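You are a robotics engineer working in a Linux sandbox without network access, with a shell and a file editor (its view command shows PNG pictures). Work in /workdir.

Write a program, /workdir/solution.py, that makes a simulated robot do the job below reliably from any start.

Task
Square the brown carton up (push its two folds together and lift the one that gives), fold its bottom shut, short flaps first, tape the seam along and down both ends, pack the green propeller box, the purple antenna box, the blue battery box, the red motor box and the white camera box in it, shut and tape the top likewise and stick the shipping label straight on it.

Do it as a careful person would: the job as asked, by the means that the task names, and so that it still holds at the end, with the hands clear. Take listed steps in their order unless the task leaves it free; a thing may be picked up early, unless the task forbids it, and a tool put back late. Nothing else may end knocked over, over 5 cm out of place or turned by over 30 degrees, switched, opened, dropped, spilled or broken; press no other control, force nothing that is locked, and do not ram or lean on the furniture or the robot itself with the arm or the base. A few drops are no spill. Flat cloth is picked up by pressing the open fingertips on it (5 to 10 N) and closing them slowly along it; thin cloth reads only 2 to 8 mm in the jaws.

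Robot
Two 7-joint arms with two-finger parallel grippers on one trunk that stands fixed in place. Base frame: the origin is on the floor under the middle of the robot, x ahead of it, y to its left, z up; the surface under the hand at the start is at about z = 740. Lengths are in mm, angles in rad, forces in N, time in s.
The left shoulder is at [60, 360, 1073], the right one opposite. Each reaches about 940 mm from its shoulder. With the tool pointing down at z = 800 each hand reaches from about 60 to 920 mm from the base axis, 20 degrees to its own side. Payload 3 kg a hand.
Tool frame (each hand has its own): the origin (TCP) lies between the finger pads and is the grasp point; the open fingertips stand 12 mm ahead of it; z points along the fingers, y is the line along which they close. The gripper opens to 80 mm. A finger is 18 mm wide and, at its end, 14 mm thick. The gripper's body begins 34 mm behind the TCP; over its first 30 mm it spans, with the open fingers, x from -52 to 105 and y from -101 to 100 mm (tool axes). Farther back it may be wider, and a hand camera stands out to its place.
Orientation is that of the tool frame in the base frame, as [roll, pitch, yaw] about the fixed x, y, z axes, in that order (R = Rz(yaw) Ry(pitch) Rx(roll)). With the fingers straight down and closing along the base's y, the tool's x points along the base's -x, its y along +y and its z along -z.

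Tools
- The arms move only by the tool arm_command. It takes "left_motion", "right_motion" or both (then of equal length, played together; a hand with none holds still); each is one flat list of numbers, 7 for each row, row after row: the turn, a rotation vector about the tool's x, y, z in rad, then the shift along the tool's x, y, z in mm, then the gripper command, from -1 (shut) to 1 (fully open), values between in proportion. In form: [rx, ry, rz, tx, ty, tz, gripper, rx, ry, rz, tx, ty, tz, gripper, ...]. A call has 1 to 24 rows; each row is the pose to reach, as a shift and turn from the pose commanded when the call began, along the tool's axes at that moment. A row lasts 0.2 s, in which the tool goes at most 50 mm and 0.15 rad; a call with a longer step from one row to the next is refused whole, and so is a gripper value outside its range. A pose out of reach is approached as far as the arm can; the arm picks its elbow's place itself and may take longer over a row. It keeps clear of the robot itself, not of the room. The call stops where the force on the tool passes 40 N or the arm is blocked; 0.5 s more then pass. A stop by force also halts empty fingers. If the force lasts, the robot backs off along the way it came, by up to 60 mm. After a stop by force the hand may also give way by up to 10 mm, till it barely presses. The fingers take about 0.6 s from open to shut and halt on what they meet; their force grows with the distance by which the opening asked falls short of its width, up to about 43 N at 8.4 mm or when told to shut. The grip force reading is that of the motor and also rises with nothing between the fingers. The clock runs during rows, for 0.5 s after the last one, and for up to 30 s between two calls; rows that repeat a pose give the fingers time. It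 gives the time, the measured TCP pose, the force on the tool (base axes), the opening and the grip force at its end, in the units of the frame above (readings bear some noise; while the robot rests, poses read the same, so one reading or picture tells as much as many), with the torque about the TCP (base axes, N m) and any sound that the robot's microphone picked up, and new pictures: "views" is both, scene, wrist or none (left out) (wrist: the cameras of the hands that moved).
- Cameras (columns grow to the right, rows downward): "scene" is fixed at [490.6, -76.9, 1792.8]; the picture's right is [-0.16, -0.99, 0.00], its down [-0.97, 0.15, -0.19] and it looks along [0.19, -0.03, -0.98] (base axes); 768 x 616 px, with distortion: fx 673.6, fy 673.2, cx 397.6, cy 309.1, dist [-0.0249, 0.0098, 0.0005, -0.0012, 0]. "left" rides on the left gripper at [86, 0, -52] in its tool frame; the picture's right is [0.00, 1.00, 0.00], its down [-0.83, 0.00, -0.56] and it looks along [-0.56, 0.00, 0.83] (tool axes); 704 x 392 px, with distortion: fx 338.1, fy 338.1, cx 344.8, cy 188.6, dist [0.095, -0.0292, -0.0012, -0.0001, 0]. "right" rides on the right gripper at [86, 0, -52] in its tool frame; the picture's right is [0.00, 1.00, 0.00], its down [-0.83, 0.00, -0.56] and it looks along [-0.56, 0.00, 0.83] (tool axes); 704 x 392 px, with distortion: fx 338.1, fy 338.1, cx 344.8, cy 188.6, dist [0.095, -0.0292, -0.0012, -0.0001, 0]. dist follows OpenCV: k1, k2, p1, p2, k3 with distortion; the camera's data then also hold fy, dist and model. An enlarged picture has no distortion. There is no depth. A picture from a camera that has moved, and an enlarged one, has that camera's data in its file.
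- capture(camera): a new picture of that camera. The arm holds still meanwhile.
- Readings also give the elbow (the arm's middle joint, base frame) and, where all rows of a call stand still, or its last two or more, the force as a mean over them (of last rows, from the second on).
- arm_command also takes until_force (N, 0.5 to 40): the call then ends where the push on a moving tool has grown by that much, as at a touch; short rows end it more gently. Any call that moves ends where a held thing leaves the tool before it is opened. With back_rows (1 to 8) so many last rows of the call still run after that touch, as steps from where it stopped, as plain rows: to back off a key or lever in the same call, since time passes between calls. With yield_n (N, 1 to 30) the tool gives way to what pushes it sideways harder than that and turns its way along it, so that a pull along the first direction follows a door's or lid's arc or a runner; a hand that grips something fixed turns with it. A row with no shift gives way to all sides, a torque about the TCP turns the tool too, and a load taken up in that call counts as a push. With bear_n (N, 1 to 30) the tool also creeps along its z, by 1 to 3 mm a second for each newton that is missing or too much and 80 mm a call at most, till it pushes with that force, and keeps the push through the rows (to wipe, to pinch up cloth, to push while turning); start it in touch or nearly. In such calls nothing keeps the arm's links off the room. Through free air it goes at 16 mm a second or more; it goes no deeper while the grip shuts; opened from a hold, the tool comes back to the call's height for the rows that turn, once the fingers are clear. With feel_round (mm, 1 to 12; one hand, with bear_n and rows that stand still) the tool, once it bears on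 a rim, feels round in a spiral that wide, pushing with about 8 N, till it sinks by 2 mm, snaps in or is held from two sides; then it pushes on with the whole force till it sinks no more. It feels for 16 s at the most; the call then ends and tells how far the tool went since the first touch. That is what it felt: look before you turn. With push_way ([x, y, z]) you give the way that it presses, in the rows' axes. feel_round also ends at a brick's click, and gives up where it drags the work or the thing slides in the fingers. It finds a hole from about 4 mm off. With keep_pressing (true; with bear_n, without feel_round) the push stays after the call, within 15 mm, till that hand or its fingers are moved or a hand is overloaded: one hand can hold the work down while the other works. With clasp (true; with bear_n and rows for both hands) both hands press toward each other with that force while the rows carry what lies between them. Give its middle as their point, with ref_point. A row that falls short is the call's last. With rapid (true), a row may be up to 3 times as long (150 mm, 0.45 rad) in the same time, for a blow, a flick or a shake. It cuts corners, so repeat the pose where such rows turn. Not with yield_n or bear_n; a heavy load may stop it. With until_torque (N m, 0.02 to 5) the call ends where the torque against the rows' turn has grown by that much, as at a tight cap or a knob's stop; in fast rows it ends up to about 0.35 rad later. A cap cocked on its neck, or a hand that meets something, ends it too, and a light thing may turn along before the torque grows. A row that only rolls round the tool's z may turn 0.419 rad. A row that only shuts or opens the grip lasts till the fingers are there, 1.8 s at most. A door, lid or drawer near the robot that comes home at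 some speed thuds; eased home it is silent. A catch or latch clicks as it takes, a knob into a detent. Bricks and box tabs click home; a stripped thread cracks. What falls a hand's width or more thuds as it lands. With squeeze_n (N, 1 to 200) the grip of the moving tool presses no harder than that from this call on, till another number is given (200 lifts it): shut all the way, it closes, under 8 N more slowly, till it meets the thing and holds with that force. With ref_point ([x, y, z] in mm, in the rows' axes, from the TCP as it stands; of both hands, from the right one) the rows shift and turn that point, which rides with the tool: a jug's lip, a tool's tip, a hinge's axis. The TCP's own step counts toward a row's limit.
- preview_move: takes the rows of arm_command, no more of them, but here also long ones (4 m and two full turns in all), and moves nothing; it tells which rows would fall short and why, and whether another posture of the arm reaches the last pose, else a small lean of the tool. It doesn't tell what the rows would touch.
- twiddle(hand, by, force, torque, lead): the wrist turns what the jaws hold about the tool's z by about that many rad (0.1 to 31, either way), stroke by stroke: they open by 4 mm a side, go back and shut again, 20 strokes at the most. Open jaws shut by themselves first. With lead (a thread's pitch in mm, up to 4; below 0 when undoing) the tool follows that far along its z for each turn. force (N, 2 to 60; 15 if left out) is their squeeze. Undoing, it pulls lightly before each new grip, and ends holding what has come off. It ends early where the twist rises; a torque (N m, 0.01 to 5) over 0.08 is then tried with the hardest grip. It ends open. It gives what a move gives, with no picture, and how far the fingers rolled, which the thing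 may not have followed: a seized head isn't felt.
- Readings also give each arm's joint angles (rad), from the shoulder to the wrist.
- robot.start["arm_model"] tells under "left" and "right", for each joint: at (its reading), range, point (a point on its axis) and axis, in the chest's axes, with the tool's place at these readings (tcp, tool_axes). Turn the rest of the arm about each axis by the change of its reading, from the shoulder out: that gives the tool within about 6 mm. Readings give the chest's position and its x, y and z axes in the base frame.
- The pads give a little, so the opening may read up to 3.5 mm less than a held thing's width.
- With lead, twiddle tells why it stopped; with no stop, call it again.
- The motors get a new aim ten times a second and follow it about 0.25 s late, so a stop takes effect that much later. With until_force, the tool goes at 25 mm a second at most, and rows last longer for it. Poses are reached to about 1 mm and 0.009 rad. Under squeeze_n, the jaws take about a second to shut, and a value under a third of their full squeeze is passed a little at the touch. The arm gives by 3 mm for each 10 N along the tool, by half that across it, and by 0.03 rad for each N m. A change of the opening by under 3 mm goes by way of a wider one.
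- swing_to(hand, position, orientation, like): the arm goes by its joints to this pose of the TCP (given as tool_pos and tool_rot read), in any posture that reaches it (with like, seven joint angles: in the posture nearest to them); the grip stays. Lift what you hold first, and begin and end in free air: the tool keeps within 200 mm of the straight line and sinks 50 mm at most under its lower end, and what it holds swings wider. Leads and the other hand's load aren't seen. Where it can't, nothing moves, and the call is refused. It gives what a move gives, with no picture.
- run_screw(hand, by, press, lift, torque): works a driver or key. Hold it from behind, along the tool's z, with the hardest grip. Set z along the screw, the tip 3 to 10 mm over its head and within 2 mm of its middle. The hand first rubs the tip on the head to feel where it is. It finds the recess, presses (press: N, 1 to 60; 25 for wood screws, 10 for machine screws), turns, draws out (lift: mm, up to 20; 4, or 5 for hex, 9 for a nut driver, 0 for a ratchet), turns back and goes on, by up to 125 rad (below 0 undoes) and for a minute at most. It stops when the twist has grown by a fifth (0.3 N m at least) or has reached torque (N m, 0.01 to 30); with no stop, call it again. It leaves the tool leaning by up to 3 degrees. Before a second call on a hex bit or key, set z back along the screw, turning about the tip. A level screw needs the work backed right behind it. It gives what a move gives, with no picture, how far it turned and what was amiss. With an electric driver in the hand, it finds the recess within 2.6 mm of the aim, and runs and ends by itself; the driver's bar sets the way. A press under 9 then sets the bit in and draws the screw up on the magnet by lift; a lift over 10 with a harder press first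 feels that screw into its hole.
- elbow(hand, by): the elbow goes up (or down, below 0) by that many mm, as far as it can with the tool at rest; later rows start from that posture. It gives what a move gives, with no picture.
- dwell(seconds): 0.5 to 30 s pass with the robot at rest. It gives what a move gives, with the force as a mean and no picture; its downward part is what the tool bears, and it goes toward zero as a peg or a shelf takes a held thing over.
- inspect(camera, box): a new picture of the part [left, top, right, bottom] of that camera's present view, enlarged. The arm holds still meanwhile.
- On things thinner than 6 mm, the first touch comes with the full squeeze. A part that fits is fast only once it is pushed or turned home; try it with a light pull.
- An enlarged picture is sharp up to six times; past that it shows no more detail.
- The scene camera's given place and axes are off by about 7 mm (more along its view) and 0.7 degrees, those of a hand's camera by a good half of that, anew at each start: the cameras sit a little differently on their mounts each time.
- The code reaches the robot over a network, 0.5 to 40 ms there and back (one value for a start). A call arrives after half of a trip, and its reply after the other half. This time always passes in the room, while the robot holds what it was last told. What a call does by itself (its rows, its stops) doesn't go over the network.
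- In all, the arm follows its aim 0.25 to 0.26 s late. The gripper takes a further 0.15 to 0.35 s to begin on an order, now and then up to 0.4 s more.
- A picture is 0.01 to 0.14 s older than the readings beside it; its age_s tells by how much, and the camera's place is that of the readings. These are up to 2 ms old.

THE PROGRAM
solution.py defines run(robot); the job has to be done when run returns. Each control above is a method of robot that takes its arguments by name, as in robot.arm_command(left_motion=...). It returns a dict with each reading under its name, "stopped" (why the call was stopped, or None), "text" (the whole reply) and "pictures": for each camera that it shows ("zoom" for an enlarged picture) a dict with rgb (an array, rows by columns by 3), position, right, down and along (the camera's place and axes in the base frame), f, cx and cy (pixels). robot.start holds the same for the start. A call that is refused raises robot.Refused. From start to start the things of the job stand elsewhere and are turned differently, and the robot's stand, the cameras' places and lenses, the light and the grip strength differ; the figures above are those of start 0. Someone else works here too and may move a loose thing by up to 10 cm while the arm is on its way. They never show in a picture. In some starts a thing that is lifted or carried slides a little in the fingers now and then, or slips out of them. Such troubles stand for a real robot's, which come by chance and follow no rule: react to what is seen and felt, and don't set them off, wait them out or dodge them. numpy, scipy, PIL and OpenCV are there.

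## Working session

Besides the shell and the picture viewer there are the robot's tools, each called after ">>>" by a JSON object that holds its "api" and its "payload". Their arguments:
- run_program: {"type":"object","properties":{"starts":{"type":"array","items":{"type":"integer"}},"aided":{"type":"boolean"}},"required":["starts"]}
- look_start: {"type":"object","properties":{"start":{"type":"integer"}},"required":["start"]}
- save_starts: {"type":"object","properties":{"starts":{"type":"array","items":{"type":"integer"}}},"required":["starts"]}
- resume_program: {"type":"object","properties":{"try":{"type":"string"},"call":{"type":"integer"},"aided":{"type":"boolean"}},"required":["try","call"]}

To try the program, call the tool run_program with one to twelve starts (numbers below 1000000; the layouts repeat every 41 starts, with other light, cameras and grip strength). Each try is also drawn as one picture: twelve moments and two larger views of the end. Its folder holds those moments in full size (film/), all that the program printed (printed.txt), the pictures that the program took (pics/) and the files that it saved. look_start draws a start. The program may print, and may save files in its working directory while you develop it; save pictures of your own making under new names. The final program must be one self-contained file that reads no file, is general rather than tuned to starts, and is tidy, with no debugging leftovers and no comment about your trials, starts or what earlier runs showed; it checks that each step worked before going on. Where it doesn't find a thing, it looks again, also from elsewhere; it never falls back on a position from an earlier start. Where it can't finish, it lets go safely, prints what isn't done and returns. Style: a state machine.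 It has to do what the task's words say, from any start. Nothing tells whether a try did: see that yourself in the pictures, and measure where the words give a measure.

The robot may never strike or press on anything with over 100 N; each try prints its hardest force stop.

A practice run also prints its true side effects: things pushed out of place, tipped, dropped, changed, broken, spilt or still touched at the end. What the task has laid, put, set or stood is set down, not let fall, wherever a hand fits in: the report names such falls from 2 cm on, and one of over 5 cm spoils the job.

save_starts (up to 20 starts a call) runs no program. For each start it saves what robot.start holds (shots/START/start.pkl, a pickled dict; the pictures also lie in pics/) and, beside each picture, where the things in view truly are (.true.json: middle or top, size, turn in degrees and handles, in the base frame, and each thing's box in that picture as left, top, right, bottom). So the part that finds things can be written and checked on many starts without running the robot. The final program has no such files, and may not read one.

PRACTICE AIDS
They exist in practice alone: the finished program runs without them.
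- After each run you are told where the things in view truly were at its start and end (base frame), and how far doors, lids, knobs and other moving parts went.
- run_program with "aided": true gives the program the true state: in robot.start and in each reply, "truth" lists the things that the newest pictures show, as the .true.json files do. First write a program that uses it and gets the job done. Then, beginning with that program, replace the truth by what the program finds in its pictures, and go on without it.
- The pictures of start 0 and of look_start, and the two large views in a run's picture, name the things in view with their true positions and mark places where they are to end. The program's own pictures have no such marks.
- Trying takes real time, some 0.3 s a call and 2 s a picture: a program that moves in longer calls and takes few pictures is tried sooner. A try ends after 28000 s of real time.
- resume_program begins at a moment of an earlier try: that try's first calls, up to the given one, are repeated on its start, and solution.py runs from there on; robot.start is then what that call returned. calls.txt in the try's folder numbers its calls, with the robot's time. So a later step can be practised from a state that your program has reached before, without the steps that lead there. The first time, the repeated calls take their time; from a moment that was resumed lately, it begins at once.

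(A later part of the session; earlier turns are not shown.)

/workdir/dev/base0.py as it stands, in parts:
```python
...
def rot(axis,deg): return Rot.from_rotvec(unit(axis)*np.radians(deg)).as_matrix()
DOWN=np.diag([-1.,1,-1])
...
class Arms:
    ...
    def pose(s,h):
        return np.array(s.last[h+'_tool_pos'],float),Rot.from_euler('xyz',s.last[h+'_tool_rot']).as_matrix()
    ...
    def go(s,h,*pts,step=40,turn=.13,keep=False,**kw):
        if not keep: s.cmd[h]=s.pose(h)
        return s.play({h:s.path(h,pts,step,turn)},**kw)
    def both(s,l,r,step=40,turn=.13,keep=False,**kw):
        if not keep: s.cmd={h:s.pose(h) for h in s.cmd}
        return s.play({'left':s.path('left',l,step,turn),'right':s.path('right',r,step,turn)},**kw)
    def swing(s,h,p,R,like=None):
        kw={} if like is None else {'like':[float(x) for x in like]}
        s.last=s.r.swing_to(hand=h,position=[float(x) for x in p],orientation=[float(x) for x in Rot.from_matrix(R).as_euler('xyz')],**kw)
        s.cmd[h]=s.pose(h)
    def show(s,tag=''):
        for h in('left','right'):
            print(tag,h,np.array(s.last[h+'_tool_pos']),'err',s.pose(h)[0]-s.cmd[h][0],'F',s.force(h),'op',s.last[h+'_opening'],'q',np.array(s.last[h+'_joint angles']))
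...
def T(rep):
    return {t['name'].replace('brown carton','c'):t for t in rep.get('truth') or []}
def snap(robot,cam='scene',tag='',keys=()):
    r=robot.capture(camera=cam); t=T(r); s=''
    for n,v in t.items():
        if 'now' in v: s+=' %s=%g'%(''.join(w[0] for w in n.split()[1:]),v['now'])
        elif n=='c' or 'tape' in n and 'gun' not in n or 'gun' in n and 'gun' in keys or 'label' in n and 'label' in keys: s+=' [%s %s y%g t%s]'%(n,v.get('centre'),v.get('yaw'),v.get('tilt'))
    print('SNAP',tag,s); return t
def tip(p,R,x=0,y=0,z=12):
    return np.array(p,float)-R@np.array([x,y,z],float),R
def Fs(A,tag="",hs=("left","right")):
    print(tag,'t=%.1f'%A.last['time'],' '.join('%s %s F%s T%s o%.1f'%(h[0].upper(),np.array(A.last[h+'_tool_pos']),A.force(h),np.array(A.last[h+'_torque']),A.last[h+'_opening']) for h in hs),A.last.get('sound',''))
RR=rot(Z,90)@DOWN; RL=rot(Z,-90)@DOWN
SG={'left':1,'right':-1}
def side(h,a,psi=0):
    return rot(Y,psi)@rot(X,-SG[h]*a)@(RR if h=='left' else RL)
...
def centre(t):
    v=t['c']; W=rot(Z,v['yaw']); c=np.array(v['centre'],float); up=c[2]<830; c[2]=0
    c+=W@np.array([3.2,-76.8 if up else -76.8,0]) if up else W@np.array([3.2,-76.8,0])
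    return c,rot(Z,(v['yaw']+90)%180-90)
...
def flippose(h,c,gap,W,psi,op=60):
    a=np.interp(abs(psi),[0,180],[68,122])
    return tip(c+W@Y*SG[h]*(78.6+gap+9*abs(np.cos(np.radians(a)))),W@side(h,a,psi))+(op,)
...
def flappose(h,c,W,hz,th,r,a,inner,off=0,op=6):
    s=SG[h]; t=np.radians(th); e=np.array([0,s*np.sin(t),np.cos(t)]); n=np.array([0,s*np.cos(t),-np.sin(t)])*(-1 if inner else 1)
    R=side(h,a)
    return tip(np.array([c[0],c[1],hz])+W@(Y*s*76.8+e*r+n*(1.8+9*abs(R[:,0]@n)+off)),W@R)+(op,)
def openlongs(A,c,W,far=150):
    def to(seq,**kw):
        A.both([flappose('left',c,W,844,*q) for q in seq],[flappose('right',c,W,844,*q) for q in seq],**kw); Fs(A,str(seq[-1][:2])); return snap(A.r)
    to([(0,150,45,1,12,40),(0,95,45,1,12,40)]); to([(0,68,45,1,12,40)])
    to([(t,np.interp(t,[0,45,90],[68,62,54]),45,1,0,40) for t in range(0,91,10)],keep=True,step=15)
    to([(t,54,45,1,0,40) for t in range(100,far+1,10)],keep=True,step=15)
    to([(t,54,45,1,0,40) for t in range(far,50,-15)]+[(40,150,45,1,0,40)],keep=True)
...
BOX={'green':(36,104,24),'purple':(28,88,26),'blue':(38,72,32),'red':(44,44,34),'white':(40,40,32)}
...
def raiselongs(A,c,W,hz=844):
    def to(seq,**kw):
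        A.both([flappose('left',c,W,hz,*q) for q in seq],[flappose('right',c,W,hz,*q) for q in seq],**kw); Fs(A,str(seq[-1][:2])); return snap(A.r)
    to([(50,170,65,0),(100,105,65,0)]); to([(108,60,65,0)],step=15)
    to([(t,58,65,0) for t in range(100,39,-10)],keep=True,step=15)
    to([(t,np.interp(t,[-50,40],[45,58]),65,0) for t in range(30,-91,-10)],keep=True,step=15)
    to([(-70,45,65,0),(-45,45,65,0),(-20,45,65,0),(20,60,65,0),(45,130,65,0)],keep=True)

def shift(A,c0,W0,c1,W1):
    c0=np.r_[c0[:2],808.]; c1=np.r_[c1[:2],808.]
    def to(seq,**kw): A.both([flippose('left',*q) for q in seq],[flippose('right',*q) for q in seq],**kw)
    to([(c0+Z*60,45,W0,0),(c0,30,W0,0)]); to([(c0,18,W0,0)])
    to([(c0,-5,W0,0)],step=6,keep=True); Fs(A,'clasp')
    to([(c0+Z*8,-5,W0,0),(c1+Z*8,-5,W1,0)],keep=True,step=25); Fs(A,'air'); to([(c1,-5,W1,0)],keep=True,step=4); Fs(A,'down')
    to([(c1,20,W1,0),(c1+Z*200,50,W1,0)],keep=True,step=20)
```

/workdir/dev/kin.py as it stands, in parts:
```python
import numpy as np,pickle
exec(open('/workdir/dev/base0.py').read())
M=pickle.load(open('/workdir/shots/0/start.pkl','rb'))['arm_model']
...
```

```bash
cd /workdir; df -h . | tail -1; python - <<'E'
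import re
s=open('dev/base0.py').read()
s=s.replace("    r=robot.capture(camera=cam); t=T(r); s=''","    r=robot.capture(camera=cam); t=T(r); s=''\n    import hashlib; open('truth.jsonl','a').write(json.dumps([hashlib.md5(r['pictures'][cam]['rgb'].tobytes()).hexdigest(),r.get('truth')])+'\\n')")
s+='''
def shift(A,c0,W0,c1,W1):
    c0=np.r_[c0[:2],808.]; c1=np.r_[c1[:2],808.]
    def to(seq,**kw): A.both([flippose('left',*q) for q in seq],[flippose('right',*q) for q in seq],**kw)
    to([(c0+Z*60,45,W0,0),(c0,30,W0,0)]); to([(c0,18,W0,0)])
    to([(c0,-5,W0,0)],step=6,keep=True); Fs(A,'clasp')
    to([(c0+Z*8,-5,W0,0),(c1+Z*8,-5,W1,0)],keep=True,step=25); Fs(A,'air'); to([(c1,-5,W1,0)],keep=True,step=4); Fs(A,'down')
    to([(c1,20,W1,0),(c1+Z*200,50,W1,0)],keep=True,step=20)
def hand(az,beta=0): return rot(Z,az)@rot(Y,beta)@DOWN
def azof(R): return np.degrees(np.arctan2(R[1,1],R[0,1]))-90
def turnto(A,p,az,beta=0,op=None):
    a0=(azof(A.pose('left')[1])+260)%360-260; p0=A.pose('left')[0]
    A.go('left',*[(p0+(np.array(p)-p0)*t,hand(a0+(az-a0)*t,beta*t),op) for t in (.25,.5,.75,1)],step=48,turn=.145)
def stage(A,name,xy,az,xy1,az1):
    w,l,h=BOX[name]; z=740+h-4
    turnto(A,[*xy,940],az,0,w+30); snap(A.r,'left'); A.go('left',([*xy,z+40],hand(az))); A.go('left',([*xy,z],hand(az)),step=20); A.go('left',*[(None,None,0)]*4,keep=True,squeeze_n=20)
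    A.go('left',([*xy,850],hand(az))); turnto(A,[*xy1,850],az1); A.go('left',([*xy1,z+12],hand(az1))); A.go('left',([*xy1,z+1],hand(az1)),step=6)
    A.go('left',*[(None,None,w+20)]*4,([*xy1,900],None))
def pack2(A,name,xy,az,px,py,paz,beta,over=13,e=0):
    w,l,h=BOX[name]; B=rot(Z,az); R=hand(az,beta)
    if beta: g=np.array([*xy,740+h])+B@[l/2,0,0]-R@[-4,0,12-over]
    else: g=np.array([*xy,740+h+12-over])+B@[e,0,0]
    turnto(A,np.r_[(g-R[:,2]*120)[:2],960],az,beta,w+24); snap(A.r,'left')
    A.go('left',(g-R[:,2]*70,R)); snap(A.r,'left');  A.go('left',(g-R[:,2]*25,R)); A.go('left',(g,R),step=10)
    A.go('left',*[(g,R,0)]*5,keep=True,squeeze_n=25); snap(A.r,'left')
    A.go('left',(np.r_[g[:2],1000],R),keep=True); c,W=centre(snap(A.r)); a=azof(W@DOWN)+paz; R=hand(a)
    turnto(A,c+W@[px,py,1000],a); snap(A.r,'left'); Fs(A,name,['left'])
    A.go('left',(c+W@[px,py,930],R),step=25); snap(A.r,'left'); A.go('left',(c+W@[px,py,850],R),step=25)
    A.go('left',(c+W@[px,py,812],R),keep=True,step=5,until_force=4); Fs(A,'low',['left']); t=T(A.r.capture(camera='left')); print('   ',[(v['centre'],v.get('tilt')) for k,v in t.items() if name in k])
    A.go('left',*[(None,None,w+5)]*4); p,R=A.pose('left'); A.go('left',(p+Z*170,R),step=25); print(A.last.get('sound'))
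    t=snap(A.r,'left'); print('   ',[(k[:4],(W.T@(v['centre']-c)).round().tolist(),v.get('tilt')) for k,v in t.items() if name in k])
'''
s=s.replace("to([(0,150,45,1,12,40),(0,95,45,1,12,40)]); to([(0,68,45,1,12,40)])","to([(0,150,45,1,20,40),(0,100,45,1,20,40)]); to([(0,68,45,1,20,40)])")
open('dev/base0.py','w').write(s)
E
cat > dev/e16.py <<'E'
def run(robot):
    A=Arms(robot)
    c,W=centre(snap(robot)); print(c)
    A.go('right',([420,-480,1080],DOWN,80)); A.swing('left',[450,100,1000],DOWN,like=[.2,-.15,.09,2.37,0,.92,.28])
    stage(A,'blue',(382,27),-47,(400,120),-180)
    stage(A,'red',(518,18),-85,(400,210),0)
    stage(A,'white',(620,-10),-107,(500,110),-180)
    A.go('left',([450,100,1050],None)); 
    A.swing('left',*flappose('left',c,W,844,0,200,45,1,20,40)[:2],like=[.2,.5,.2,1.9,.5,.9,-1.3])
    openlongs(A,c,W)
    A.go('right',([420,-480,1080],DOWN,80))
    pack2(A,'green',(617,77),-148,-30,-26,-180,25)
    pack2(A,'purple',(625,169),-190,-14,-26,-180,0,e=14)
    pack2(A,'blue',(400,120),-180,-22,25,-180,31)
    pack2(A,'red',(400,210),0,45,22,0,25)
    pack2(A,'white',(500,110),-180,-14,24,-180,0)
    A.go('left',([400,50,1080],None,80))
    c,W=centre(snap(robot)); print(c)
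E
cat dev/base0.py dev/e16.py > solution.py; python -c "
exec(open('dev/base0.py').read())
print(azof(hand(-170,25)),azof(DOWN),azof(RR))"
```

```text
/dev/vda        252G  1.9G   80G   3% /
-170.0 0.0 90.0
```

>>> {"api": "resume_program", "payload": {"try": "runs/031_start21", "call": 176, "aided": true}}

```text
start 21: the program ran to its end; ended at 530 s after 149 calls; force stops 0; side effects: green propeller box was let fall 2 cm into its place; picture: runs/034_start21/film.png
truly, at the start (base frame, mm): brown carton middle [638.0, -160.0, 742.0], turned -90.0 degrees; green propeller box middle [617.0, 77.0, 752.0], turned 122.0 degrees; brown carton inside top [593.0, -160.0, 818.0], turned -90.0 degrees; purple antenna box middle [625.0, 169.0, 753.0], turned 80.0 degrees; blue battery box middle [382.0, 27.0, 756.0], turned -137.0 degrees; red motor box middle [518.0, 18.0, 757.0], turned -85.0 degrees; white camera box middle [620.0, -10.0, 756.0], turned -17.0 degrees; shipping label middle [775.0, 52.0, 815.0], turned -67.0 degrees; brown carton back wall middle [639.0, -310.0, 751.0], turned to 178.0 degrees (shut 90.0, open 0.0); brown carton back bottom flap middle [550.0, -310.0, 751.0], turned to 0.0 degrees (shut 90.0, open 0.0); brown carton back top flap middle [728.0, -309.0, 751.0], turned to 0.0 degrees (shut 90.0, open 0.0); folded orange t-shirt middle [635.0, 353.0, 792.0], turned -90.0 degrees; brown carton front bottom flap middle [549.0, -160.0, 742.0], turned to 0.0 degrees (shut 90.0, open 0.0); brown carton left wall middle [638.0, -130.0, 748.0], turned to 2.0 degrees (shut 90.0, open 0.0); red tape gun middle [625.0, -505.0, 769.0], turned 19.0 degrees; brown carton left bottom flap middle [553.0, -130.0, 748.0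], turned to 0.0 degrees (shut 90.0, open 0.0)
truly, at the end (base frame, mm): brown carton middle [512.0, -133.0, 792.0], turned -12.0 degrees; green propeller box middle [495.0, -235.0, 759.0], turned 77.0 degrees; brown carton inside top [496.0, -208.0, 748.0], turned -12.0 degrees; purple antenna box middle [493.0, -235.0, 784.0], turned 77.0 degrees; blue battery box middle [494.0, -179.0, 762.0], turned 78.0 degrees; red motor box middle [577.0, -201.0, 769.0], turned -26.0 degrees; white camera box middle [487.0, -181.0, 794.0], turned -103.0 degrees; shipping label middle [775.0, 52.0, 815.0], turned -67.0 degrees; brown carton back top flap middle [478.0, -321.0, 852.0], turned to -76.9 degrees (shut 90.0, open 0.0); brown carton front top flap middle [519.0, -97.0, 853.0], turned to -74.3 degrees (shut 90.0, open 0.0); brown carton left top flap middle [394.0, -186.0, 877.0], turned to 0.0 degrees (shut 90.0, open 0.0); brown carton back wall middle [486.0, -284.0, 792.0], turned to 92.4 degrees (shut 90.0, open 0.0); brown carton right top flap middle [603.0, -230.0, 877.0], turned to -0.0 degrees (shut 90.0, open 0.0); brown carton left wall middle [394.0, -186.0, 792.0], turned to 87.6 degrees (shut 90.0, open 0.0); red tape gun middle [623.0, -503.0, 769.0], turned 19.0 degrees; brown carton left bottom flap middle [432.0, -193.0, 746.0], turned to 89.9 degrees (shut 90.0, open 0.0)
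truly, parts that move: brown carton back wall turns from 90 (shut) to 0 (open) degrees: 178 at the start, 92.4 to 178 on the way, 92.4 at the end; brown carton back bottom flap turns from 90 (shut) to 0 (open) degrees: 0 at the start, 0 to 90.4 on the way, 90 at the end; brown carton back top flap turns from 90 (shut) to 0 (open) degrees: 0 at the start, -148 to 1.2 on the way, -76.9 at the end; brown carton front bottom flap turns from 90 (shut) to 0 (open) degrees: 0 at the start, 0 to 90.4 on the way, 90.2 at the end; brown carton left wall turns from 90 (shut) to 0 (open) degrees: 2 at the start, 2 to 87.6 on the way, 87.6 at the end; brown carton left bottom flap turns from 90 (shut) to 0 (open) degrees: 0 at the start, 0 to 90.7 on the way, 89.9 at the end; brown carton right bottom flap turns from 90 (shut) to 0 (open) degrees: 93.8 at the start, 89.9 to 93.8 on the way, 89.9 at the end; brown carton right wall turns from 90 (shut) to 0 (open) degrees: 87.6 at the start, 87.6 to 87.6 on the way, 87.6 at the end
=-74.2 rtf=-0 btf=-77.1 lw=87.6 bw=92.4 rw=87.6 fbf=90.2
blue t=470.4 L [ 480.1 -175.7  998.1] F[-0.1  1.1  0.1] T[-0.07  0.04  0.  ] o37.7 
SNAP   [c [512.0, -133.0, 792.0] y-12 t90] ltf=0 ftf=-74.2 rtf=-0 btf=-77.1 lw=87.6 bw=92.4 fbf=90.2 rw=87.6
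low t=475.1 L [ 485.7 -179.3  811.1] F[0.  0.6 0.5] T[ 0.16 -0.01  0.01] o37.7 
    [([501.0, -182.0, 781.0], 31)]
None
SNAP   [c [512.0, -133.0, 792.0] y-12 t90] ltf=0 ftf=-74.3 rtf=-0 btf=-77 lw=87.6 bw=92.4 rw=87.6 fbf=90.2
    [('blue', [-11.0, 28.0, 762.0], 4)]
SNAP   [c [512.0, -133.0, 792.0] y-12 t90] btf=-77 ftf=-74.3 bw=92.4 ltf=0 rtf=-0
SNAP   [c [512.0, -133.0, 792.0] y-12 t90] btf=-77 ftf=-74.3 bw=92.4 ltf=0 rtf=-0
SNAP   [c [512.0, -133.0, 792.0] y-12 t90] btf=-77 ftf=-74.3 bw=92.4 ltf=0 rtf=-0
SNAP   [c [512.0, -133.0, 792.0] y-12 t90] btf=-77 bw=92.4 ftf=-74.3 ltf=0 rtf=-0
SNAP   [c [512.0, -133.0, 792.0] y-12 t90] rtf=-0 ftf=-74.3 ltf=0 btf=-77 rw=87.6 bw=92.4 rbf=89.9 lw=87.6
red t=494.9 L [ 546.2 -196.4  995.3] F[0.3 0.2 0. ] T[0.   0.01 0.01] o42.5 
SNAP   [c [512.0, -133.0, 792.0] y-12 t90] rtf=-0 ftf=-74.3 rw=87.6 btf=-77 ltf=0 bw=92.4 rbf=89.9 fbf=90.2
STOP stopped in row 7 (left hand): the force on the tool changed by as much as w
low t=499.5 L [ 547.9 -197.5  824.9] F[0.5 0.2 0.2] T[-0.01 -0.03  0.01] o42.5 
    [([539.0, -195.0, 800.0], 24)]
None
SNAP   [c [512.0, -133.0, 792.0] y-12 t90] rtf=-0 ftf=-74.3 ltf=0 btf=-77 rw=87.6 bw=92.4 rbf=89.9 lw=87.6
    [('red ', [75.0, 24.0, 769.0], 90)]
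SNAP   [c [512.0, -133.0, 792.0] y-12 t90] ftf=-74.3 btf=-77 ltf=0 bw=92.4 fbf=90.2
SNAP   [c [512.0, -133.0, 792.0] y-12 t90] ftf=-74.3 btf=-77 fbf=90.2 ltf=0
SNAP   [c [512.0, -133.0, 792.0] y-12 t90] ftf=-74.3 fbf=90.2 btf=-77 lbf=89.9
SNAP   [c [512.0, -133.0, 792.0] y-12 t90] ftf=-74.3 btf=-77 ltf=0 bw=92.4 rtf=-0
SNAP   [c [512.0, -133.0, 792.0] y-12 t90] ltf=0 ftf=-74.3 rtf=-0 btf=-77 lw=87.6 bw=92.4 rw=87.6 fbf=90.2
white t=518.6 L [ 491.9 -183.8  999.7] F[0.2 1.  0.6] T[-0.01 -0.02 -0.04] o39.7 
SNAP   [c [512.0, -133.0, 792.0] y-12 t90] ltf=0 ftf=-74.3 rtf=-0 btf=-77 lw=87.6 bw=92.4 rw=87.6 fbf=90.2
low t=523.3 L [ 488.6 -183.   812.8] F[ 0.  -0.6  1.6] T[ 0.13 -0.05  0.04] o39.7 
    [([486.0, -182.0, 799.0], 1)]
None
SNAP   [c [512.0, -133.0, 792.0] y-12 t90] ltf=0 ftf=-74.3 rtf=-0 btf=-76.9 lw=87.6 bw=92.4 rw=87.6 fbf=90.2
    [('whit', [-18.0, 25.0, 794.0], 4)]
SNAP   [c [512.0, -133.0, 792.0] y-12 t90] btf=-76.9 ftf=-74.3 ltf=0 bw=92.4 rtf=-0 lw=87.6 lbf=89.9
[ 499.16 -208.79    0.  ]
```

```bash
cd /workdir; cut -c1-150 runs/034_start21/printed.txt | sed -e 's/\] [a-z]*f=.*//' -e 's/\] [a-z]w=.*//' | uniq | head -50
```

```text
SNAP   [c [510.0, -113.0, 792.0] y1 t90
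[ 514.54 -189.73    0.  ]
SNAP   [c [510.0, -113.0, 792.0] y1 t90
(0, 100) t=394.9 L [ 514.3 -132.5  950.6] F[ 0.7 -0.8  0.2] T[-0.01  0.02  0.  ] o40.3 R [ 516.5 -245.8  953.1] F[ 1.  -0.8  0. ] T[0.02 0.03 0.02] o4
SNAP   [c [510.0, -113.0, 792.0] y1 t90
(0, 68) t=395.7 L [ 513.  -131.   920.7] F[-0.5 -0.4  0. ] T[-0.02  0.03 -0.04] o40.3 R [ 514.7 -246.7  921.6] F[-0.2  0.1  0.1] T[ 0.   -0.01 -0.01] 
SNAP   [c [510.0, -113.0, 792.0] y1 t90
(90, np.float64(54.0)) t=398.6 L [509.5 -50.9 864.6] F[0.4 0.2 4.4] T[-0.03 -0.03 -0.02] o40.3 R [ 518.1 -328.2  860. ] F[-1.3 -1.1  3.8] T[-0.01  0.0
SNAP   [c [510.0, -113.0, 792.0] y1 t90
(150, 54) t=400.3 L [511.4 -71.  811.5] F[-2.1  3.6  4. ] T[-0.06  0.   -0.05] o40.3 R [ 517.3 -308.   807.2] F[ 2.5 -2.5  4.7] T[ 0.08 -0.02 -0.03] o
SNAP   [c [510.0, -114.0, 792.0] y1 t90
(40, 150) t=402.9 L [512.  -14.5 976.9] F[ 0.3 -0.8  0. ] T[ 0.01  0.05 -0.04] o40.4 R [ 515.9 -360.4  972.4] F[0.8 0.6 0.2] T[ 0.    0.01 -0.01] o39.
SNAP   [c [511.0, -112.0, 792.0] y0 t90
SHORT left 33 [-0.8   1.72  1.68  2.15 -1.41  1.16 -3.64] time: 407.7 left_tool_pos: [512.4, -13.9, 975.5] left_tool_rot: [-3.063, -0.621, -1.839] lef
SHORT left 48 [-0.8   1.72  1.68  2.15 -1.41  1.16 -3.64] time: 408.4 left_tool_pos: [511.1, -15.0, 975.4] left_tool_rot: [-3.063, -0.621, -1.838] lef
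SNAP   [c [511.0, -112.0, 792.0] y0 t90
SNAP   [c [517.0, -104.0, 781.0] y-11 t53
SNAP   [c [512.0, -133.0, 792.0] y-12 t90
green t=422.4 L [ 461.1 -227.8 1000.5] F[ 0.4 -0.6  0.1] T[0.04 0.   0.01] o34.5 
SNAP   [c [512.0, -133.0, 792.0] y-12 t90
STOP stopped in row 8 (left hand): the force on the tool changed by as much as w
low t=428.1 L [ 463.9 -228.1  813.6] F[ 1.  -0.9  0.1] T[-0.07  0.01 -0.03] o34.5 
    [([502.0, -237.0, 780.0], 24)]
None
SNAP   [c [512.0, -133.0, 792.0] y-12 t90
    [('gree', [3.0, -27.0, 759.0], 0)]
SNAP   [c [512.0, -133.0, 792.0] y-12 t90
purple t=445.9 L [ 484.3 -233.3 1000.1] F[ 0.   0.6 -0.1] T[-0.03  0.03 -0.01] o26.9 
SNAP   [c [512.0, -133.0, 792.0] y-12 t90
low t=450.6 L [ 479.3 -232.8  812.6] F[-0.9  0.9  0.5] T[-0.15  0.04 -0.07] o26.9 
    [([494.0, -236.0, 799.0], 1)]
None
SNAP   [c [512.0, -133.0, 792.0] y-12 t90
    [('purp', [1.0, -28.0, 784.0], 0)]
SNAP   [c [512.0, -133.0, 792.0] y-12 t90
blue t=470.4 L [ 480.1 -175.7  998.1] F[-0.1  1.1  0.1] T[-0.07  0.04  0.  ] o37.7 
SNAP   [c [512.0, -133.0, 792.0] y-12 t90
low t=475.1 L [ 485.7 -179.3  811.1] F[0.  0.6 0.5] T[ 0.16 -0.01  0.01] o37.7 
    [([501.0, -182.0, 781.0], 31)]
None
SNAP   [c [512.0, -133.0, 792.0] y-12 t90
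    [('blue', [-11.0, 28.0, 762.0], 4)]
SNAP   [c [512.0, -133.0, 792.0] y-12 t90
red t=494.9 L [ 546.2 -196.4  995.3] F[0.3 0.2 0. ] T[0.   0.01 0.01] o42.5 
SNAP   [c [512.0, -133.0, 792.0] y-12 t90
STOP stopped in row 7 (left hand): the force on the tool changed by as much as w
low t=499.5 L [ 547.9 -197.5  824.9] F[0.5 0.2 0.2] T[-0.01 -0.03  0.01] o42.5 
    [([539.0, -195.0, 800.0], 24)]
None
SNAP   [c [512.0, -133.0, 792.0] y-12 t90
```

View /workdir/runs/034_start21/film.png

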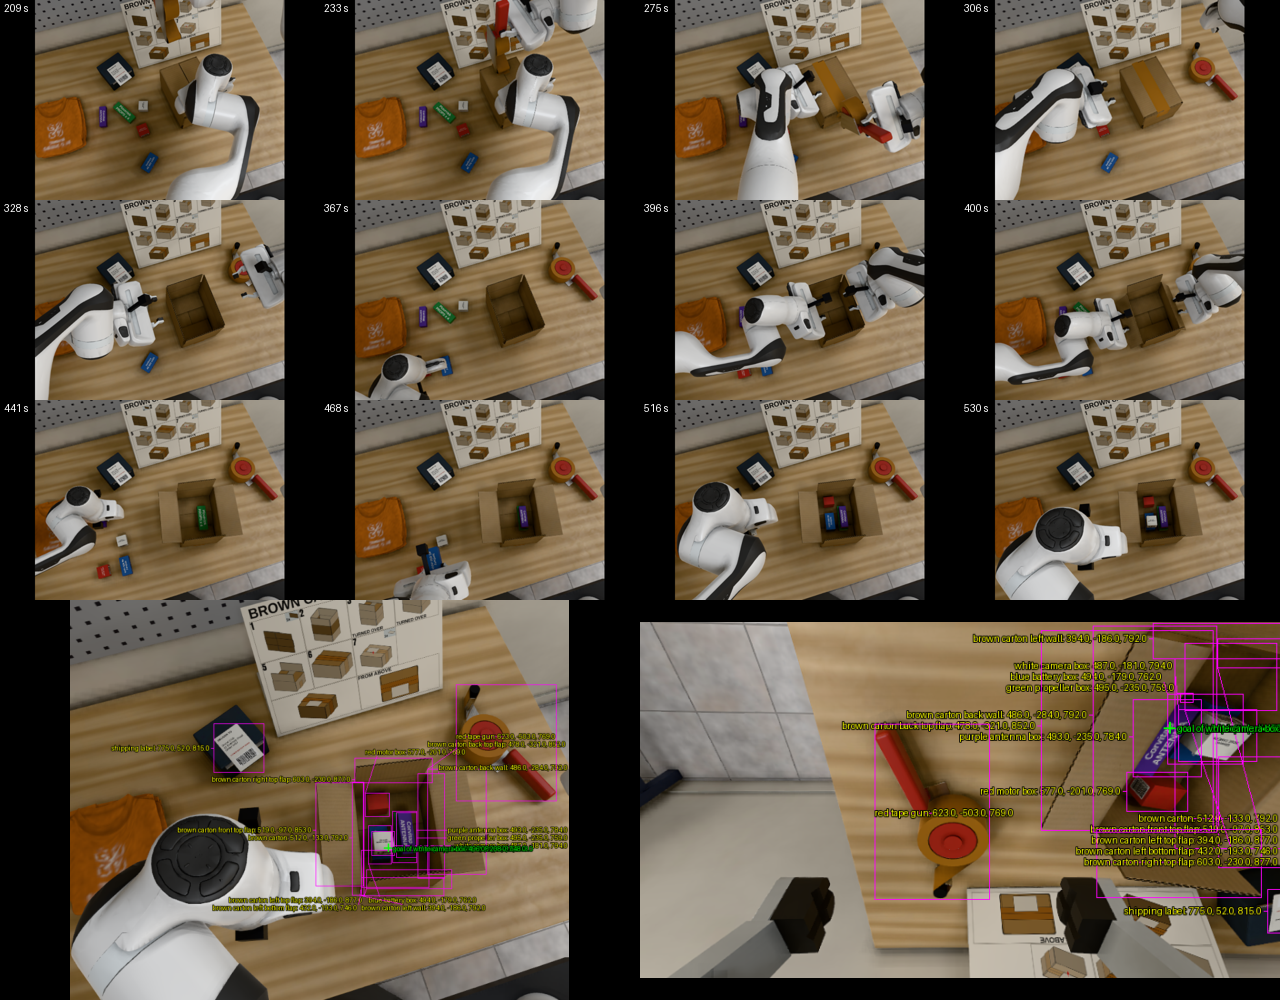

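```bash
cd /workdir; awk '$2>451 && $2<460' runs/034_start21/calls.txt | tr '\n' ';'; echo; for r in 018 019 020 021 022 023; do echo == $r; grep -o "[lr]bf=[0-9.]*\|[fb]bf=[0-9.]*\|STOP" runs/${r}_start21/printed.txt | tr '\n' ' ' | cut -c1-900; done
cat > dev/e17.py <<'E'
def topshorts(A,c,W,hz=840,a=22):
    def P(h,i,z,roll=15):
        s=-SG[h]; R=rot(Y,roll*s)@side(h,a); y=40*np.sign(R[0,1])*-s
        return tip(np.r_[c[:2],hz]+W@np.array([s*(106.8-i),0,z]),W@R,-9,y)+(80,)
    def to(seq,**kw):
        A.both([P('left',*q) for q in seq],[P('right',*q) for q in seq],**kw); Fs(A,str(seq[-1])); return snap(A.r)
    A.swing('left',*P('left',-60,170)[:2],like=[1.2,.4,-.7,2.2,.8,.5,-1.0]); A.show()
    to([(-60,140),(-35,45)]); A.show()
    to([(-25,45),(0,42),(20,32),(29,15),(29,0)],keep=True,step=12)
    to([(29,-12),(22,-26,10)],keep=True,step=8)
    to([(14,-27,6)],keep=True,step=5)
    to([(20,-25,10),(29,-10),(29,20),(20,100),(-60,140)],keep=True,step=15)
def run(robot):
    A=Arms(robot)
    pack2(A,'blue',(400,120),-180,-34,25,-180,31)
    pack2(A,'red',(400,210),0,44,22,0,25)
    pack2(A,'white',(500,110),-180,-16,24,-180,0)
    A.go('left',([400,50,1080],None,80))
    c,W=centre(snap(robot)); print(c)
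    topshorts(A,c,W)
    c,W=centre(snap(robot)); print(c)
    raiselongs(A,c,W)
    c,W=centre(snap(robot)); print(c)
E
cat dev/base0.py dev/e17.py > solution.py
```

```text
261 452.4 s arm_command;262 454.4 s arm_command;263 454.4 s capture;264 459.7 s arm_command;265 459.7 s capture;
== 018
lbf=0 rbf= bbf=0.4 lbf=0 rbf= bbf=0.4 lbf=0 rbf= bbf=0.4 fbf=0.4 lbf=0 rbf= bbf=0.4 rbf= lbf=0 bbf=0.4 
== 019
lbf=0 rbf= bbf=0.4 fbf=0.4 lbf=0 rbf= bbf=0.4 fbf=0.4 lbf=0 rbf= bbf=0.4 fbf=0.4 rbf=11.4 lbf=11.8 bbf=0.4 fbf=0.4 rbf=25.3 lbf=23.2 bbf=0.4 fbf=0.4 rbf=41.2 lbf=40.1 bbf=0.4 fbf=0.4 lbf=56 rbf=59.4 bbf=0.4 fbf=0.4 lbf=73.3 rbf=76.5 bbf=0.4 fbf=0.4 lbf=85.5 rbf=90.9 bbf=0.4 fbf=0.4 lbf=47.2 rbf=50.1 bbf=0.4 fbf=0.4 lbf=47.2 rbf=50.1 bbf=0.4 fbf=0.4 
== 020
bbf=0.4 fbf=0.4 lbf=47.2 rbf=50.1 fbf=0.4 bbf=0.4 rbf=50.1 lbf=47.2 bbf=0.4 fbf=0.4 rbf=50.1 lbf=47.2 bbf=4 fbf=3.9 lbf=47.3 rbf=50.1 fbf=4.1 bbf=4 lbf=47.4 rbf=50.1 STOP fbf=3.9 bbf=3.9 rbf=50 lbf=47.6 STOP fbf=3.7 bbf=3.9 rbf=50 lbf=47.4 fbf=3.7 bbf=3.9 rbf=50 lbf=47.4 
== 021
rbf= lbf=0 bbf=0.4 fbf=0.4 lbf=0 rbf= fbf=0.4 bbf=0.4 rbf= lbf=0 bbf=0.4 fbf=0.4 lbf=78.6 rbf=91 bbf=0.4 fbf=0.4 lbf=101.8 rbf=112.5 bbf=0.4 fbf=0.4 rbf=120 lbf=110.5 bbf=0.4 fbf=0.4 rbf=126.7 lbf=119.5 bbf=0.4 fbf=0.4 rbf=132.9 lbf=126.2 fbf=0.4 bbf=0.4 rbf=140.2 lbf=131.1 fbf=0.4 bbf=0.4 rbf=72.7 lbf=67.9 bbf=0.4 fbf=0.4 
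== 022
lbf=68.4 rbf=73.2 fbf=0.4 bbf=0.4 lbf=68.4 rbf=73.2 bbf=0.4 fbf=0.4 rbf=141.1 lbf=138.6 fbf=0.4 bbf=0.4 rbf=150.2 lbf=147.4 fbf=0.4 bbf=0.4 rbf=158.4 lbf=150.1 fbf=0.4 bbf=0.4 rbf=171 lbf=152.7 fbf=0.4 bbf=0.4 rbf=172 lbf=160.5 fbf=0.4 bbf=0.4 lbf=87.3 rbf=94 fbf=0.4 bbf=0.4 bbf=0.4 fbf=0.4 lbf=87.3 rbf=94 fbf=0.4 bbf=0.4 rbf=94 lbf=87.3 bbf=0.4 fbf=0.4 lbf=87.3 rbf=94 bbf=7.9 fbf=7.8 lbf=87.3 rbf=93.9 fbf=16.4 bbf=15.3 lbf=87.3 rbf=93.9 fbf=32.4 bbf=30.1 rbf=93.9 lbf=87.3 fbf=46.7 bbf=44.2 rbf=93.9 lbf=87.7 bbf=62.6 fbf=64.4 rbf=93.9 lbf=88.6 bbf=78.1 fbf=76.9 rbf=93.9 lbf=89.1 bbf=81.8 fbf=82.2 rbf=93.9 lbf=89.3 bbf=41.1 fbf=40.9 lbf=87.3 rbf=93.8 
== 023
lbf=87.1 rbf=93.7 fbf=40.6 bbf=40.6 lbf=87.1 fbf=40.6 bbf=40.6 rbf=93.7 lbf=87.1 fbf=40.6 bbf=40.6 rbf=93.7 lbf=87.2 fbf=41.2 bbf=40.9 rbf=93.5 
```

>>> {"api": "resume_program", "payload": {"try": "runs/034_start21", "call": 263, "aided": true}}

```text
start 21: the program ran to its end; ended at 561 s after 85 calls; force stops 1, the hardest at 45 N; side effects: green propeller box was let fall 2 cm into its place; red motor box was let fall 2 cm into its place; picture: runs/035_start21/film.png
truly, at the start (base frame, mm): brown carton middle [638.0, -160.0, 742.0], turned -90.0 degrees; green propeller box middle [617.0, 77.0, 752.0], turned 122.0 degrees; brown carton inside top [593.0, -160.0, 818.0], turned -90.0 degrees; purple antenna box middle [625.0, 169.0, 753.0], turned 80.0 degrees; blue battery box middle [382.0, 27.0, 756.0], turned -137.0 degrees; red motor box middle [518.0, 18.0, 757.0], turned -85.0 degrees; white camera box middle [620.0, -10.0, 756.0], turned -17.0 degrees; shipping label middle [775.0, 52.0, 815.0], turned -67.0 degrees; brown carton back wall middle [639.0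, -310.0, 751.0], turned to 178.0 degrees (shut 90.0, open 0.0); brown carton back bottom flap middle [550.0, -310.0, 751.0], turned to 0.0 degrees (shut 90.0, open 0.0); brown carton back top flap middle [728.0, -309.0, 751.0], turned to 0.0 degrees (shut 90.0, open 0.0); folded orange t-shirt middle [635.0, 353.0, 792.0], turned -90.0 degrees; brown carton front bottom flap middle [549.0, -160.0, 742.0], turned to 0.0 degrees (shut 90.0, open 0.0); brown carton left wall middle [638.0, -130.0, 748.0], turned to 2.0 degrees (shut 90.0, open 0.0); red tape gun middle [625.0, -505.0, 769.0], turned 19.0 degrees; brown carton left bottom flap middle [553.0, -130.0, 748.0], turned to 0.0 degrees (shut 90.0, open 0.0)
truly, at the end (base frame, mm): brown carton middle [511.0, -133.0, 792.0], turned -13.0 degrees; green propeller box middle [495.0, -233.0, 759.0], turned 77.0 degrees; brown carton inside top [494.0, -208.0, 748.0], turned -13.0 degrees; purple antenna box middle [493.0, -235.0, 784.0], turned 78.0 degrees; blue battery box middle [480.0, -178.0, 762.0], turned 77.0 degrees; red motor box middle [543.0, -196.0, 764.0], turned -13.0 degrees; white camera box middle [485.0, -183.0, 794.0], turned -102.0 degrees; shipping label middle [775.0, 52.0, 815.0], turned -67.0 degrees; brown carton back top flap middle [474.0, -320.0, 852.0], turned to -76.7 degrees (shut 90.0, open 0.0); brown carton front top flap middle [520.0, -97.0, 853.0], turned to -74.4 degrees (shut 90.0, open 0.0); brown carton left top flap middle [427.0, -191.0, 854.0], turned to 67.1 degrees (shut 90.0, open 0.0); brown carton right top flap middle [566.0, -226.0, 854.0], turned to 67.1 degrees (shut 90.0, open 0.0); brown carton back wall middle [482.0, -284.0, 792.0], turned to 92.4 degrees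 (shut 90.0, open 0.0); brown carton left wall middle [393.0, -184.0, 792.0], turned to 87.6 degrees (shut 90.0, open 0.0); brown carton right wall middle [601.0, -233.0, 792.0], turned to 87.6 degrees (shut 90.0, open 0.0); red tape gun middle [623.0, -503.0, 769.0], turned 19.0 degrees
truly, parts that move: brown carton back wall turns from 90 (shut) to 0 (open) degrees: 178 at the start, 92.4 to 178 on the way, 92.4 at the end; brown carton back bottom flap turns from 90 (shut) to 0 (open) degrees: 0 at the start, 0 to 90.1 on the way, 90 at the end; brown carton back top flap turns from 90 (shut) to 0 (open) degrees: 0 at the start, -147.6 to 1.2 on the way, -76.7 at the end; brown carton front bottom flap turns from 90 (shut) to 0 (open) degrees: 0 at the start, 0 to 90.3 on the way, 90.1 at the end; brown carton left wall turns from 90 (shut) to 0 (open) degrees: 2 at the start, 2 to 87.6 on the way, 87.6 at the end; brown carton left bottom flap turns from 90 (shut) to 0 (open) degrees: 0 at the start, 0 to 90 on the way, 89.8 at the end; brown carton front top flap turns from 90 (shut) to 0 (open) degrees: 0.6 at the start, -143.4 to 0.6 on the way, -74.4 at the end; brown carton left top flap turns from 90 (shut) to 0 (open) degrees: 0 at the start, 0 to 110.4 on the way, 67.1 at the end
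RT left 144 [-0.77  1.48  1.55  2.26 -1.22  0.62 -3.61] time: 555.7 left_tool_pos: [460.7, -70.6, 1014.7] left_tool_rot: [-3.03, -0.906, -1.848] left_contact_force: [0.5, -0.5, -1.2] left_torque: [-0.02, 0.01, -0.01] left_opening: 7.1 left_grasp_force: 0.1
SHORT right 130 [-0.48 -0.07  0.15  2.44  1.04  1.25  0.87] time: 555.7 left_tool_pos: [460.7, -70.6, 1014.7] left_tool_rot: [-3.03, -0.906, -1.848] left_contact_force: [0.5, -0.5, -1.2] left_torque: [-0.02, 0.01, -0.01] left_opening: 7.1 left_grasp_force: 0.1
(40, 58) t=555.7 L [ 460.7  -70.6 1014.7] F[ 0.5 -0.5 -1.2] T[-0.02  0.01 -0.01] o7.1 R [ 512.8 -361.6 1006.5] F[ 0.4  0.5 -0.9] T[ 0.    0.01 -0.01] o6.1 
SNAP   [c [511.0, -133.0, 792.0] y-13 t90] btf=-76.7 ftf=-74.4 ltf=67.1 rtf=67.1 bw=92.4 lw=87.6 rw=87.6 bbf=90
SHORT left 124 [-0.52  1.47  1.43  2.11 -1.34  0.5  -3.5 ] time: 558.9 left_tool_pos: [448.6, -149.2, 966.9] left_tool_rot: [-3.028, -0.907, -1.85] left_contact_force: [-0.4, -0.1, -0.7] left_torque: [0.04, 0.0, -0.01] left_opening: 7.1 left_grasp_force: 0.2 
SHORT right 118 [-0.36  0.01  0.26  2.47  1.22  1.07  0.83] time: 558.9 left_tool_pos: [448.6, -149.2, 966.9] left_tool_rot: [-3.028, -0.907, -1.85] left_contact_force: [-0.4, -0.1, -0.7] left_torque: [0.04, 0.0, -0.01] left_opening: 7.1 left_grasp_force: 0.2 
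(-90, np.float64(45.0)) t=558.9 L [ 448.6 -149.2  966.9] F[-0.4 -0.1 -0.7] T[ 0.04  0.   -0.01] o7.1 R [ 529.  -278.9  966. ] F[ 0.2 -0.3  0. ] T[-0.03  0.04 -0.01] o6.1 
SNAP   [c [511.0, -133.0, 792.0] y-13 t90] ltf=67.1 rtf=67.1 btf=-76.7 ftf=-74.4 bw=92.4 lw=87.6 rw=87.6 lbf=89.8
SHORT left 158 [-0.9   1.5   1.7   2.32 -1.11  0.75 -3.65] time: 560.9 left_tool_pos: [462.8, -27.3, 1072.0] left_tool_rot: [-3.026, -0.907, -1.85] left_contact_force: [0.9, 0.1, 0.2] left_torque: [0.01, 0.0, -0.03] left_opening: 7.1 left_grasp_force: 0.1 lef
SHORT right 137 [-0.52 -0.12  0.07  2.36  0.94  1.4   0.93] time: 560.9 left_tool_pos: [462.8, -27.3, 1072.0] left_tool_rot: [-3.026, -0.907, -1.85] left_contact_force: [0.9, 0.1, 0.2] left_torque: [0.01, 0.0, -0.03] left_opening: 7.1 left_grasp_force: 0.1 lef
(45, 130) t=560.9 L [ 462.8  -27.3 1072. ] F[0.9 0.1 0.2] T[ 0.01  0.   -0.03] o7.1 R [ 507.4 -406.2 1059.7] F[-0.6  0.1  0.4] T[0.   0.05 0.03] o6.1 
SNAP   [c [511.0, -133.0, 792.0] y-13 t90] btf=-76.7 ftf=-74.4 ltf=67.1 rtf=67.1 bw=92.4 lw=87.6 rw=87.6
SNAP   [c [511.0, -133.0, 792.0] y-13 t90] btf=-76.7 ftf=-74.4 ltf=67.1 rtf=67.1 bw=92.4 lw=87.6 rw=87.6
[ 496.84 -208.55    0.  ]
```

```bash
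cd /workdir; cut -c1-230 runs/035_start21/printed.txt | grep -v "^SNAP.*ltf=0" | sed -n 8,36p
```

```text
    [([538.0, -195.0, 787.0], 25)]
None
    [('red ', [42.0, 24.0, 764.0], 0)]
SNAP   [c [514.0, -134.0, 792.0] y-13 t90] ftf=-74.5 fbf=90.2 btf=-76.7 lbf=89.9
white t=520.2 L [ 488.2 -183.4  998.9] F[ 0.7  0.6 -1.4] T[-0.09  0.01  0.02] o39.5 
low t=525.9 L [ 487.1 -182.9  812.6] F[0.2 0.6 2. ] T[ 0.11 -0.01  0.01] o39.5 
    [([484.0, -182.0, 798.0], 1)]
None
    [('whit', [-19.0, 23.0, 794.0], 5)]
[ 499.84 -209.55    0.  ]
 left [ 295.2 -166.1 1013.2] err [0. 0. 0.] F [-0.2 -0.2  0.2] op 79.7 q [-0.38  0.9   1.62  2.27 -1.33  0.81 -3.01]
 right [ 421.5 -482.5 1078.7] err [0. 0. 0.] F [ 0.6 -0.3  0.9] op 80.0 q [-0.31 -0.52 -0.02  2.57 -0.01  1.1  -0.32]
(-35, 45) t=541.5 L [ 318.9 -173.3  889.1] F[-0.2 -0.4 -0.4] T[ 0.01 -0.04  0.  ] o79.7 R [ 680.9 -246.2  887.8] F[ 0.6  0.3 -0.1] T[-0.02  0.02 -0.03] o80.0 
 left [ 318.9 -173.3  889.1] err [-0.61 -1.43  0.45] F [-0.2 -0.4 -0.4] op 79.7 q [-0.18  0.98  1.27  2.21 -1.63  0.67 -2.88]
 right [ 680.9 -246.2  887.8] err [ 0.72  1.03 -0.85] F [ 0.6  0.3 -0.1] op 80.0 q [-0.1   0.56  0.21  1.79  0.41  0.97  1.66]
(29, 0) t=544.1 L [ 383.5 -185.7  845.9] F[ 1.8 -0.4  5.5] T[-0.02 -0.27 -0.02] o79.9 R [ 617.4 -233.1  846.9] F[-0.6  1.8  6.7] T[ 0.07  0.32 -0.06] o80.1 
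SNAP   [c [514.0, -134.0, 792.0] y-13 t90] ltf=86.1 rtf=84 lw=87.6 rw=87.6 lbf=89.9 rbf=89.9 bw=92.4 fbf=90.2
SHORT left 15 [-0.11  1.12  1.13  2.02 -1.61  0.62 -3.04] time: 545.5 left_tool_pos: [382.4, -185.9, 834.6] left_tool_rot: [-2.906, -0.375, -1.88] left_contact_force: [9.4, -1.2, 25.0] left_torque: [-0.15, -1.09, 0.02] left_openin
(22, -26, 10) t=545.5 L [ 382.4 -185.9  834.6] F[ 9.4 -1.2 25. ] T[-0.15 -1.09  0.02] o79.9 R [ 620.9 -233.7  829.9] F[-16.2   0.9  23.6] T[0.16 1.16 0.06] o80.2 
SNAP   [c [514.0, -134.0, 792.0] y-13 t90] rw=87.6 lw=87.6 ltf=110.4 rtf=123.4 rbf=89.8 lbf=89.8 bw=92.4 fbf=90.2
STOP stopped in row 2 (right hand): the force on the tool passed its limit at 45
(14, -27, 6) t=546.6 L [ 384.1 -186.4  836.8] F[ 1.2 -1.1  2.8] T[-0.03 -0.17 -0.04] o79.9 R [ 621.4 -233.5  832.1] F[-2.1 -0.1  3.8] T[ 0.03  0.17 -0.01] o80.1 
SNAP   [c [514.0, -134.0, 792.0] y-13 t90] rw=87.6 lw=87.6 ltf=108 rtf=122.3 rbf=89.8 lbf=89.8 bw=92.4 fbf=90.1
(-60, 140) t=550.8 L [ 294.8 -166.4  984.1] F[0.1 0.2 0.1] T[ 0.02 -0.05 -0.01] o79.5 R [ 702.2 -252.3  983.2] F[ 0.7  0.  -0.4] T[-0.01 -0.02  0.01] o80.0 
SNAP   [c [511.0, -133.0, 792.0] y-13 t90] ltf=67.1 rtf=67.1 lw=87.6 rw=87.6 ftf=-74.4 btf=-76.7 lbf=89.8
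SNAP   [c [511.0, -133.0, 792.0] y-13 t90] ltf=67.1 rtf=67.1 lw=87.6 rw=87.6 ftf=-74.4 btf=-76.7 lbf=89.8
[ 496.84 -208.55    0.  ]
SHORT left 158 [-0.86  1.72  1.5   2.29 -1.41  0.76 -3.65] time: 552.9 left_tool_pos: [467.1, -42.4, 961.0] left_tool_rot: [-3.016, -0.899, -1.866] left_contact_force: [-0.2, 0.2, 0.6] left_torque: [0.0, 0.0, -0.04] left_opening: 
SHORT right 148 [-0.5   0.05  0.14  2.43  1.03  1.2   0.78] time: 552.9 left_tool_pos: [467.1, -42.4, 961.0] left_tool_rot: [-3.016, -0.899, -1.866] left_contact_force: [-0.2, 0.2, 0.6] left_torque: [0.0, 0.0, -0.04] left_opening:
```

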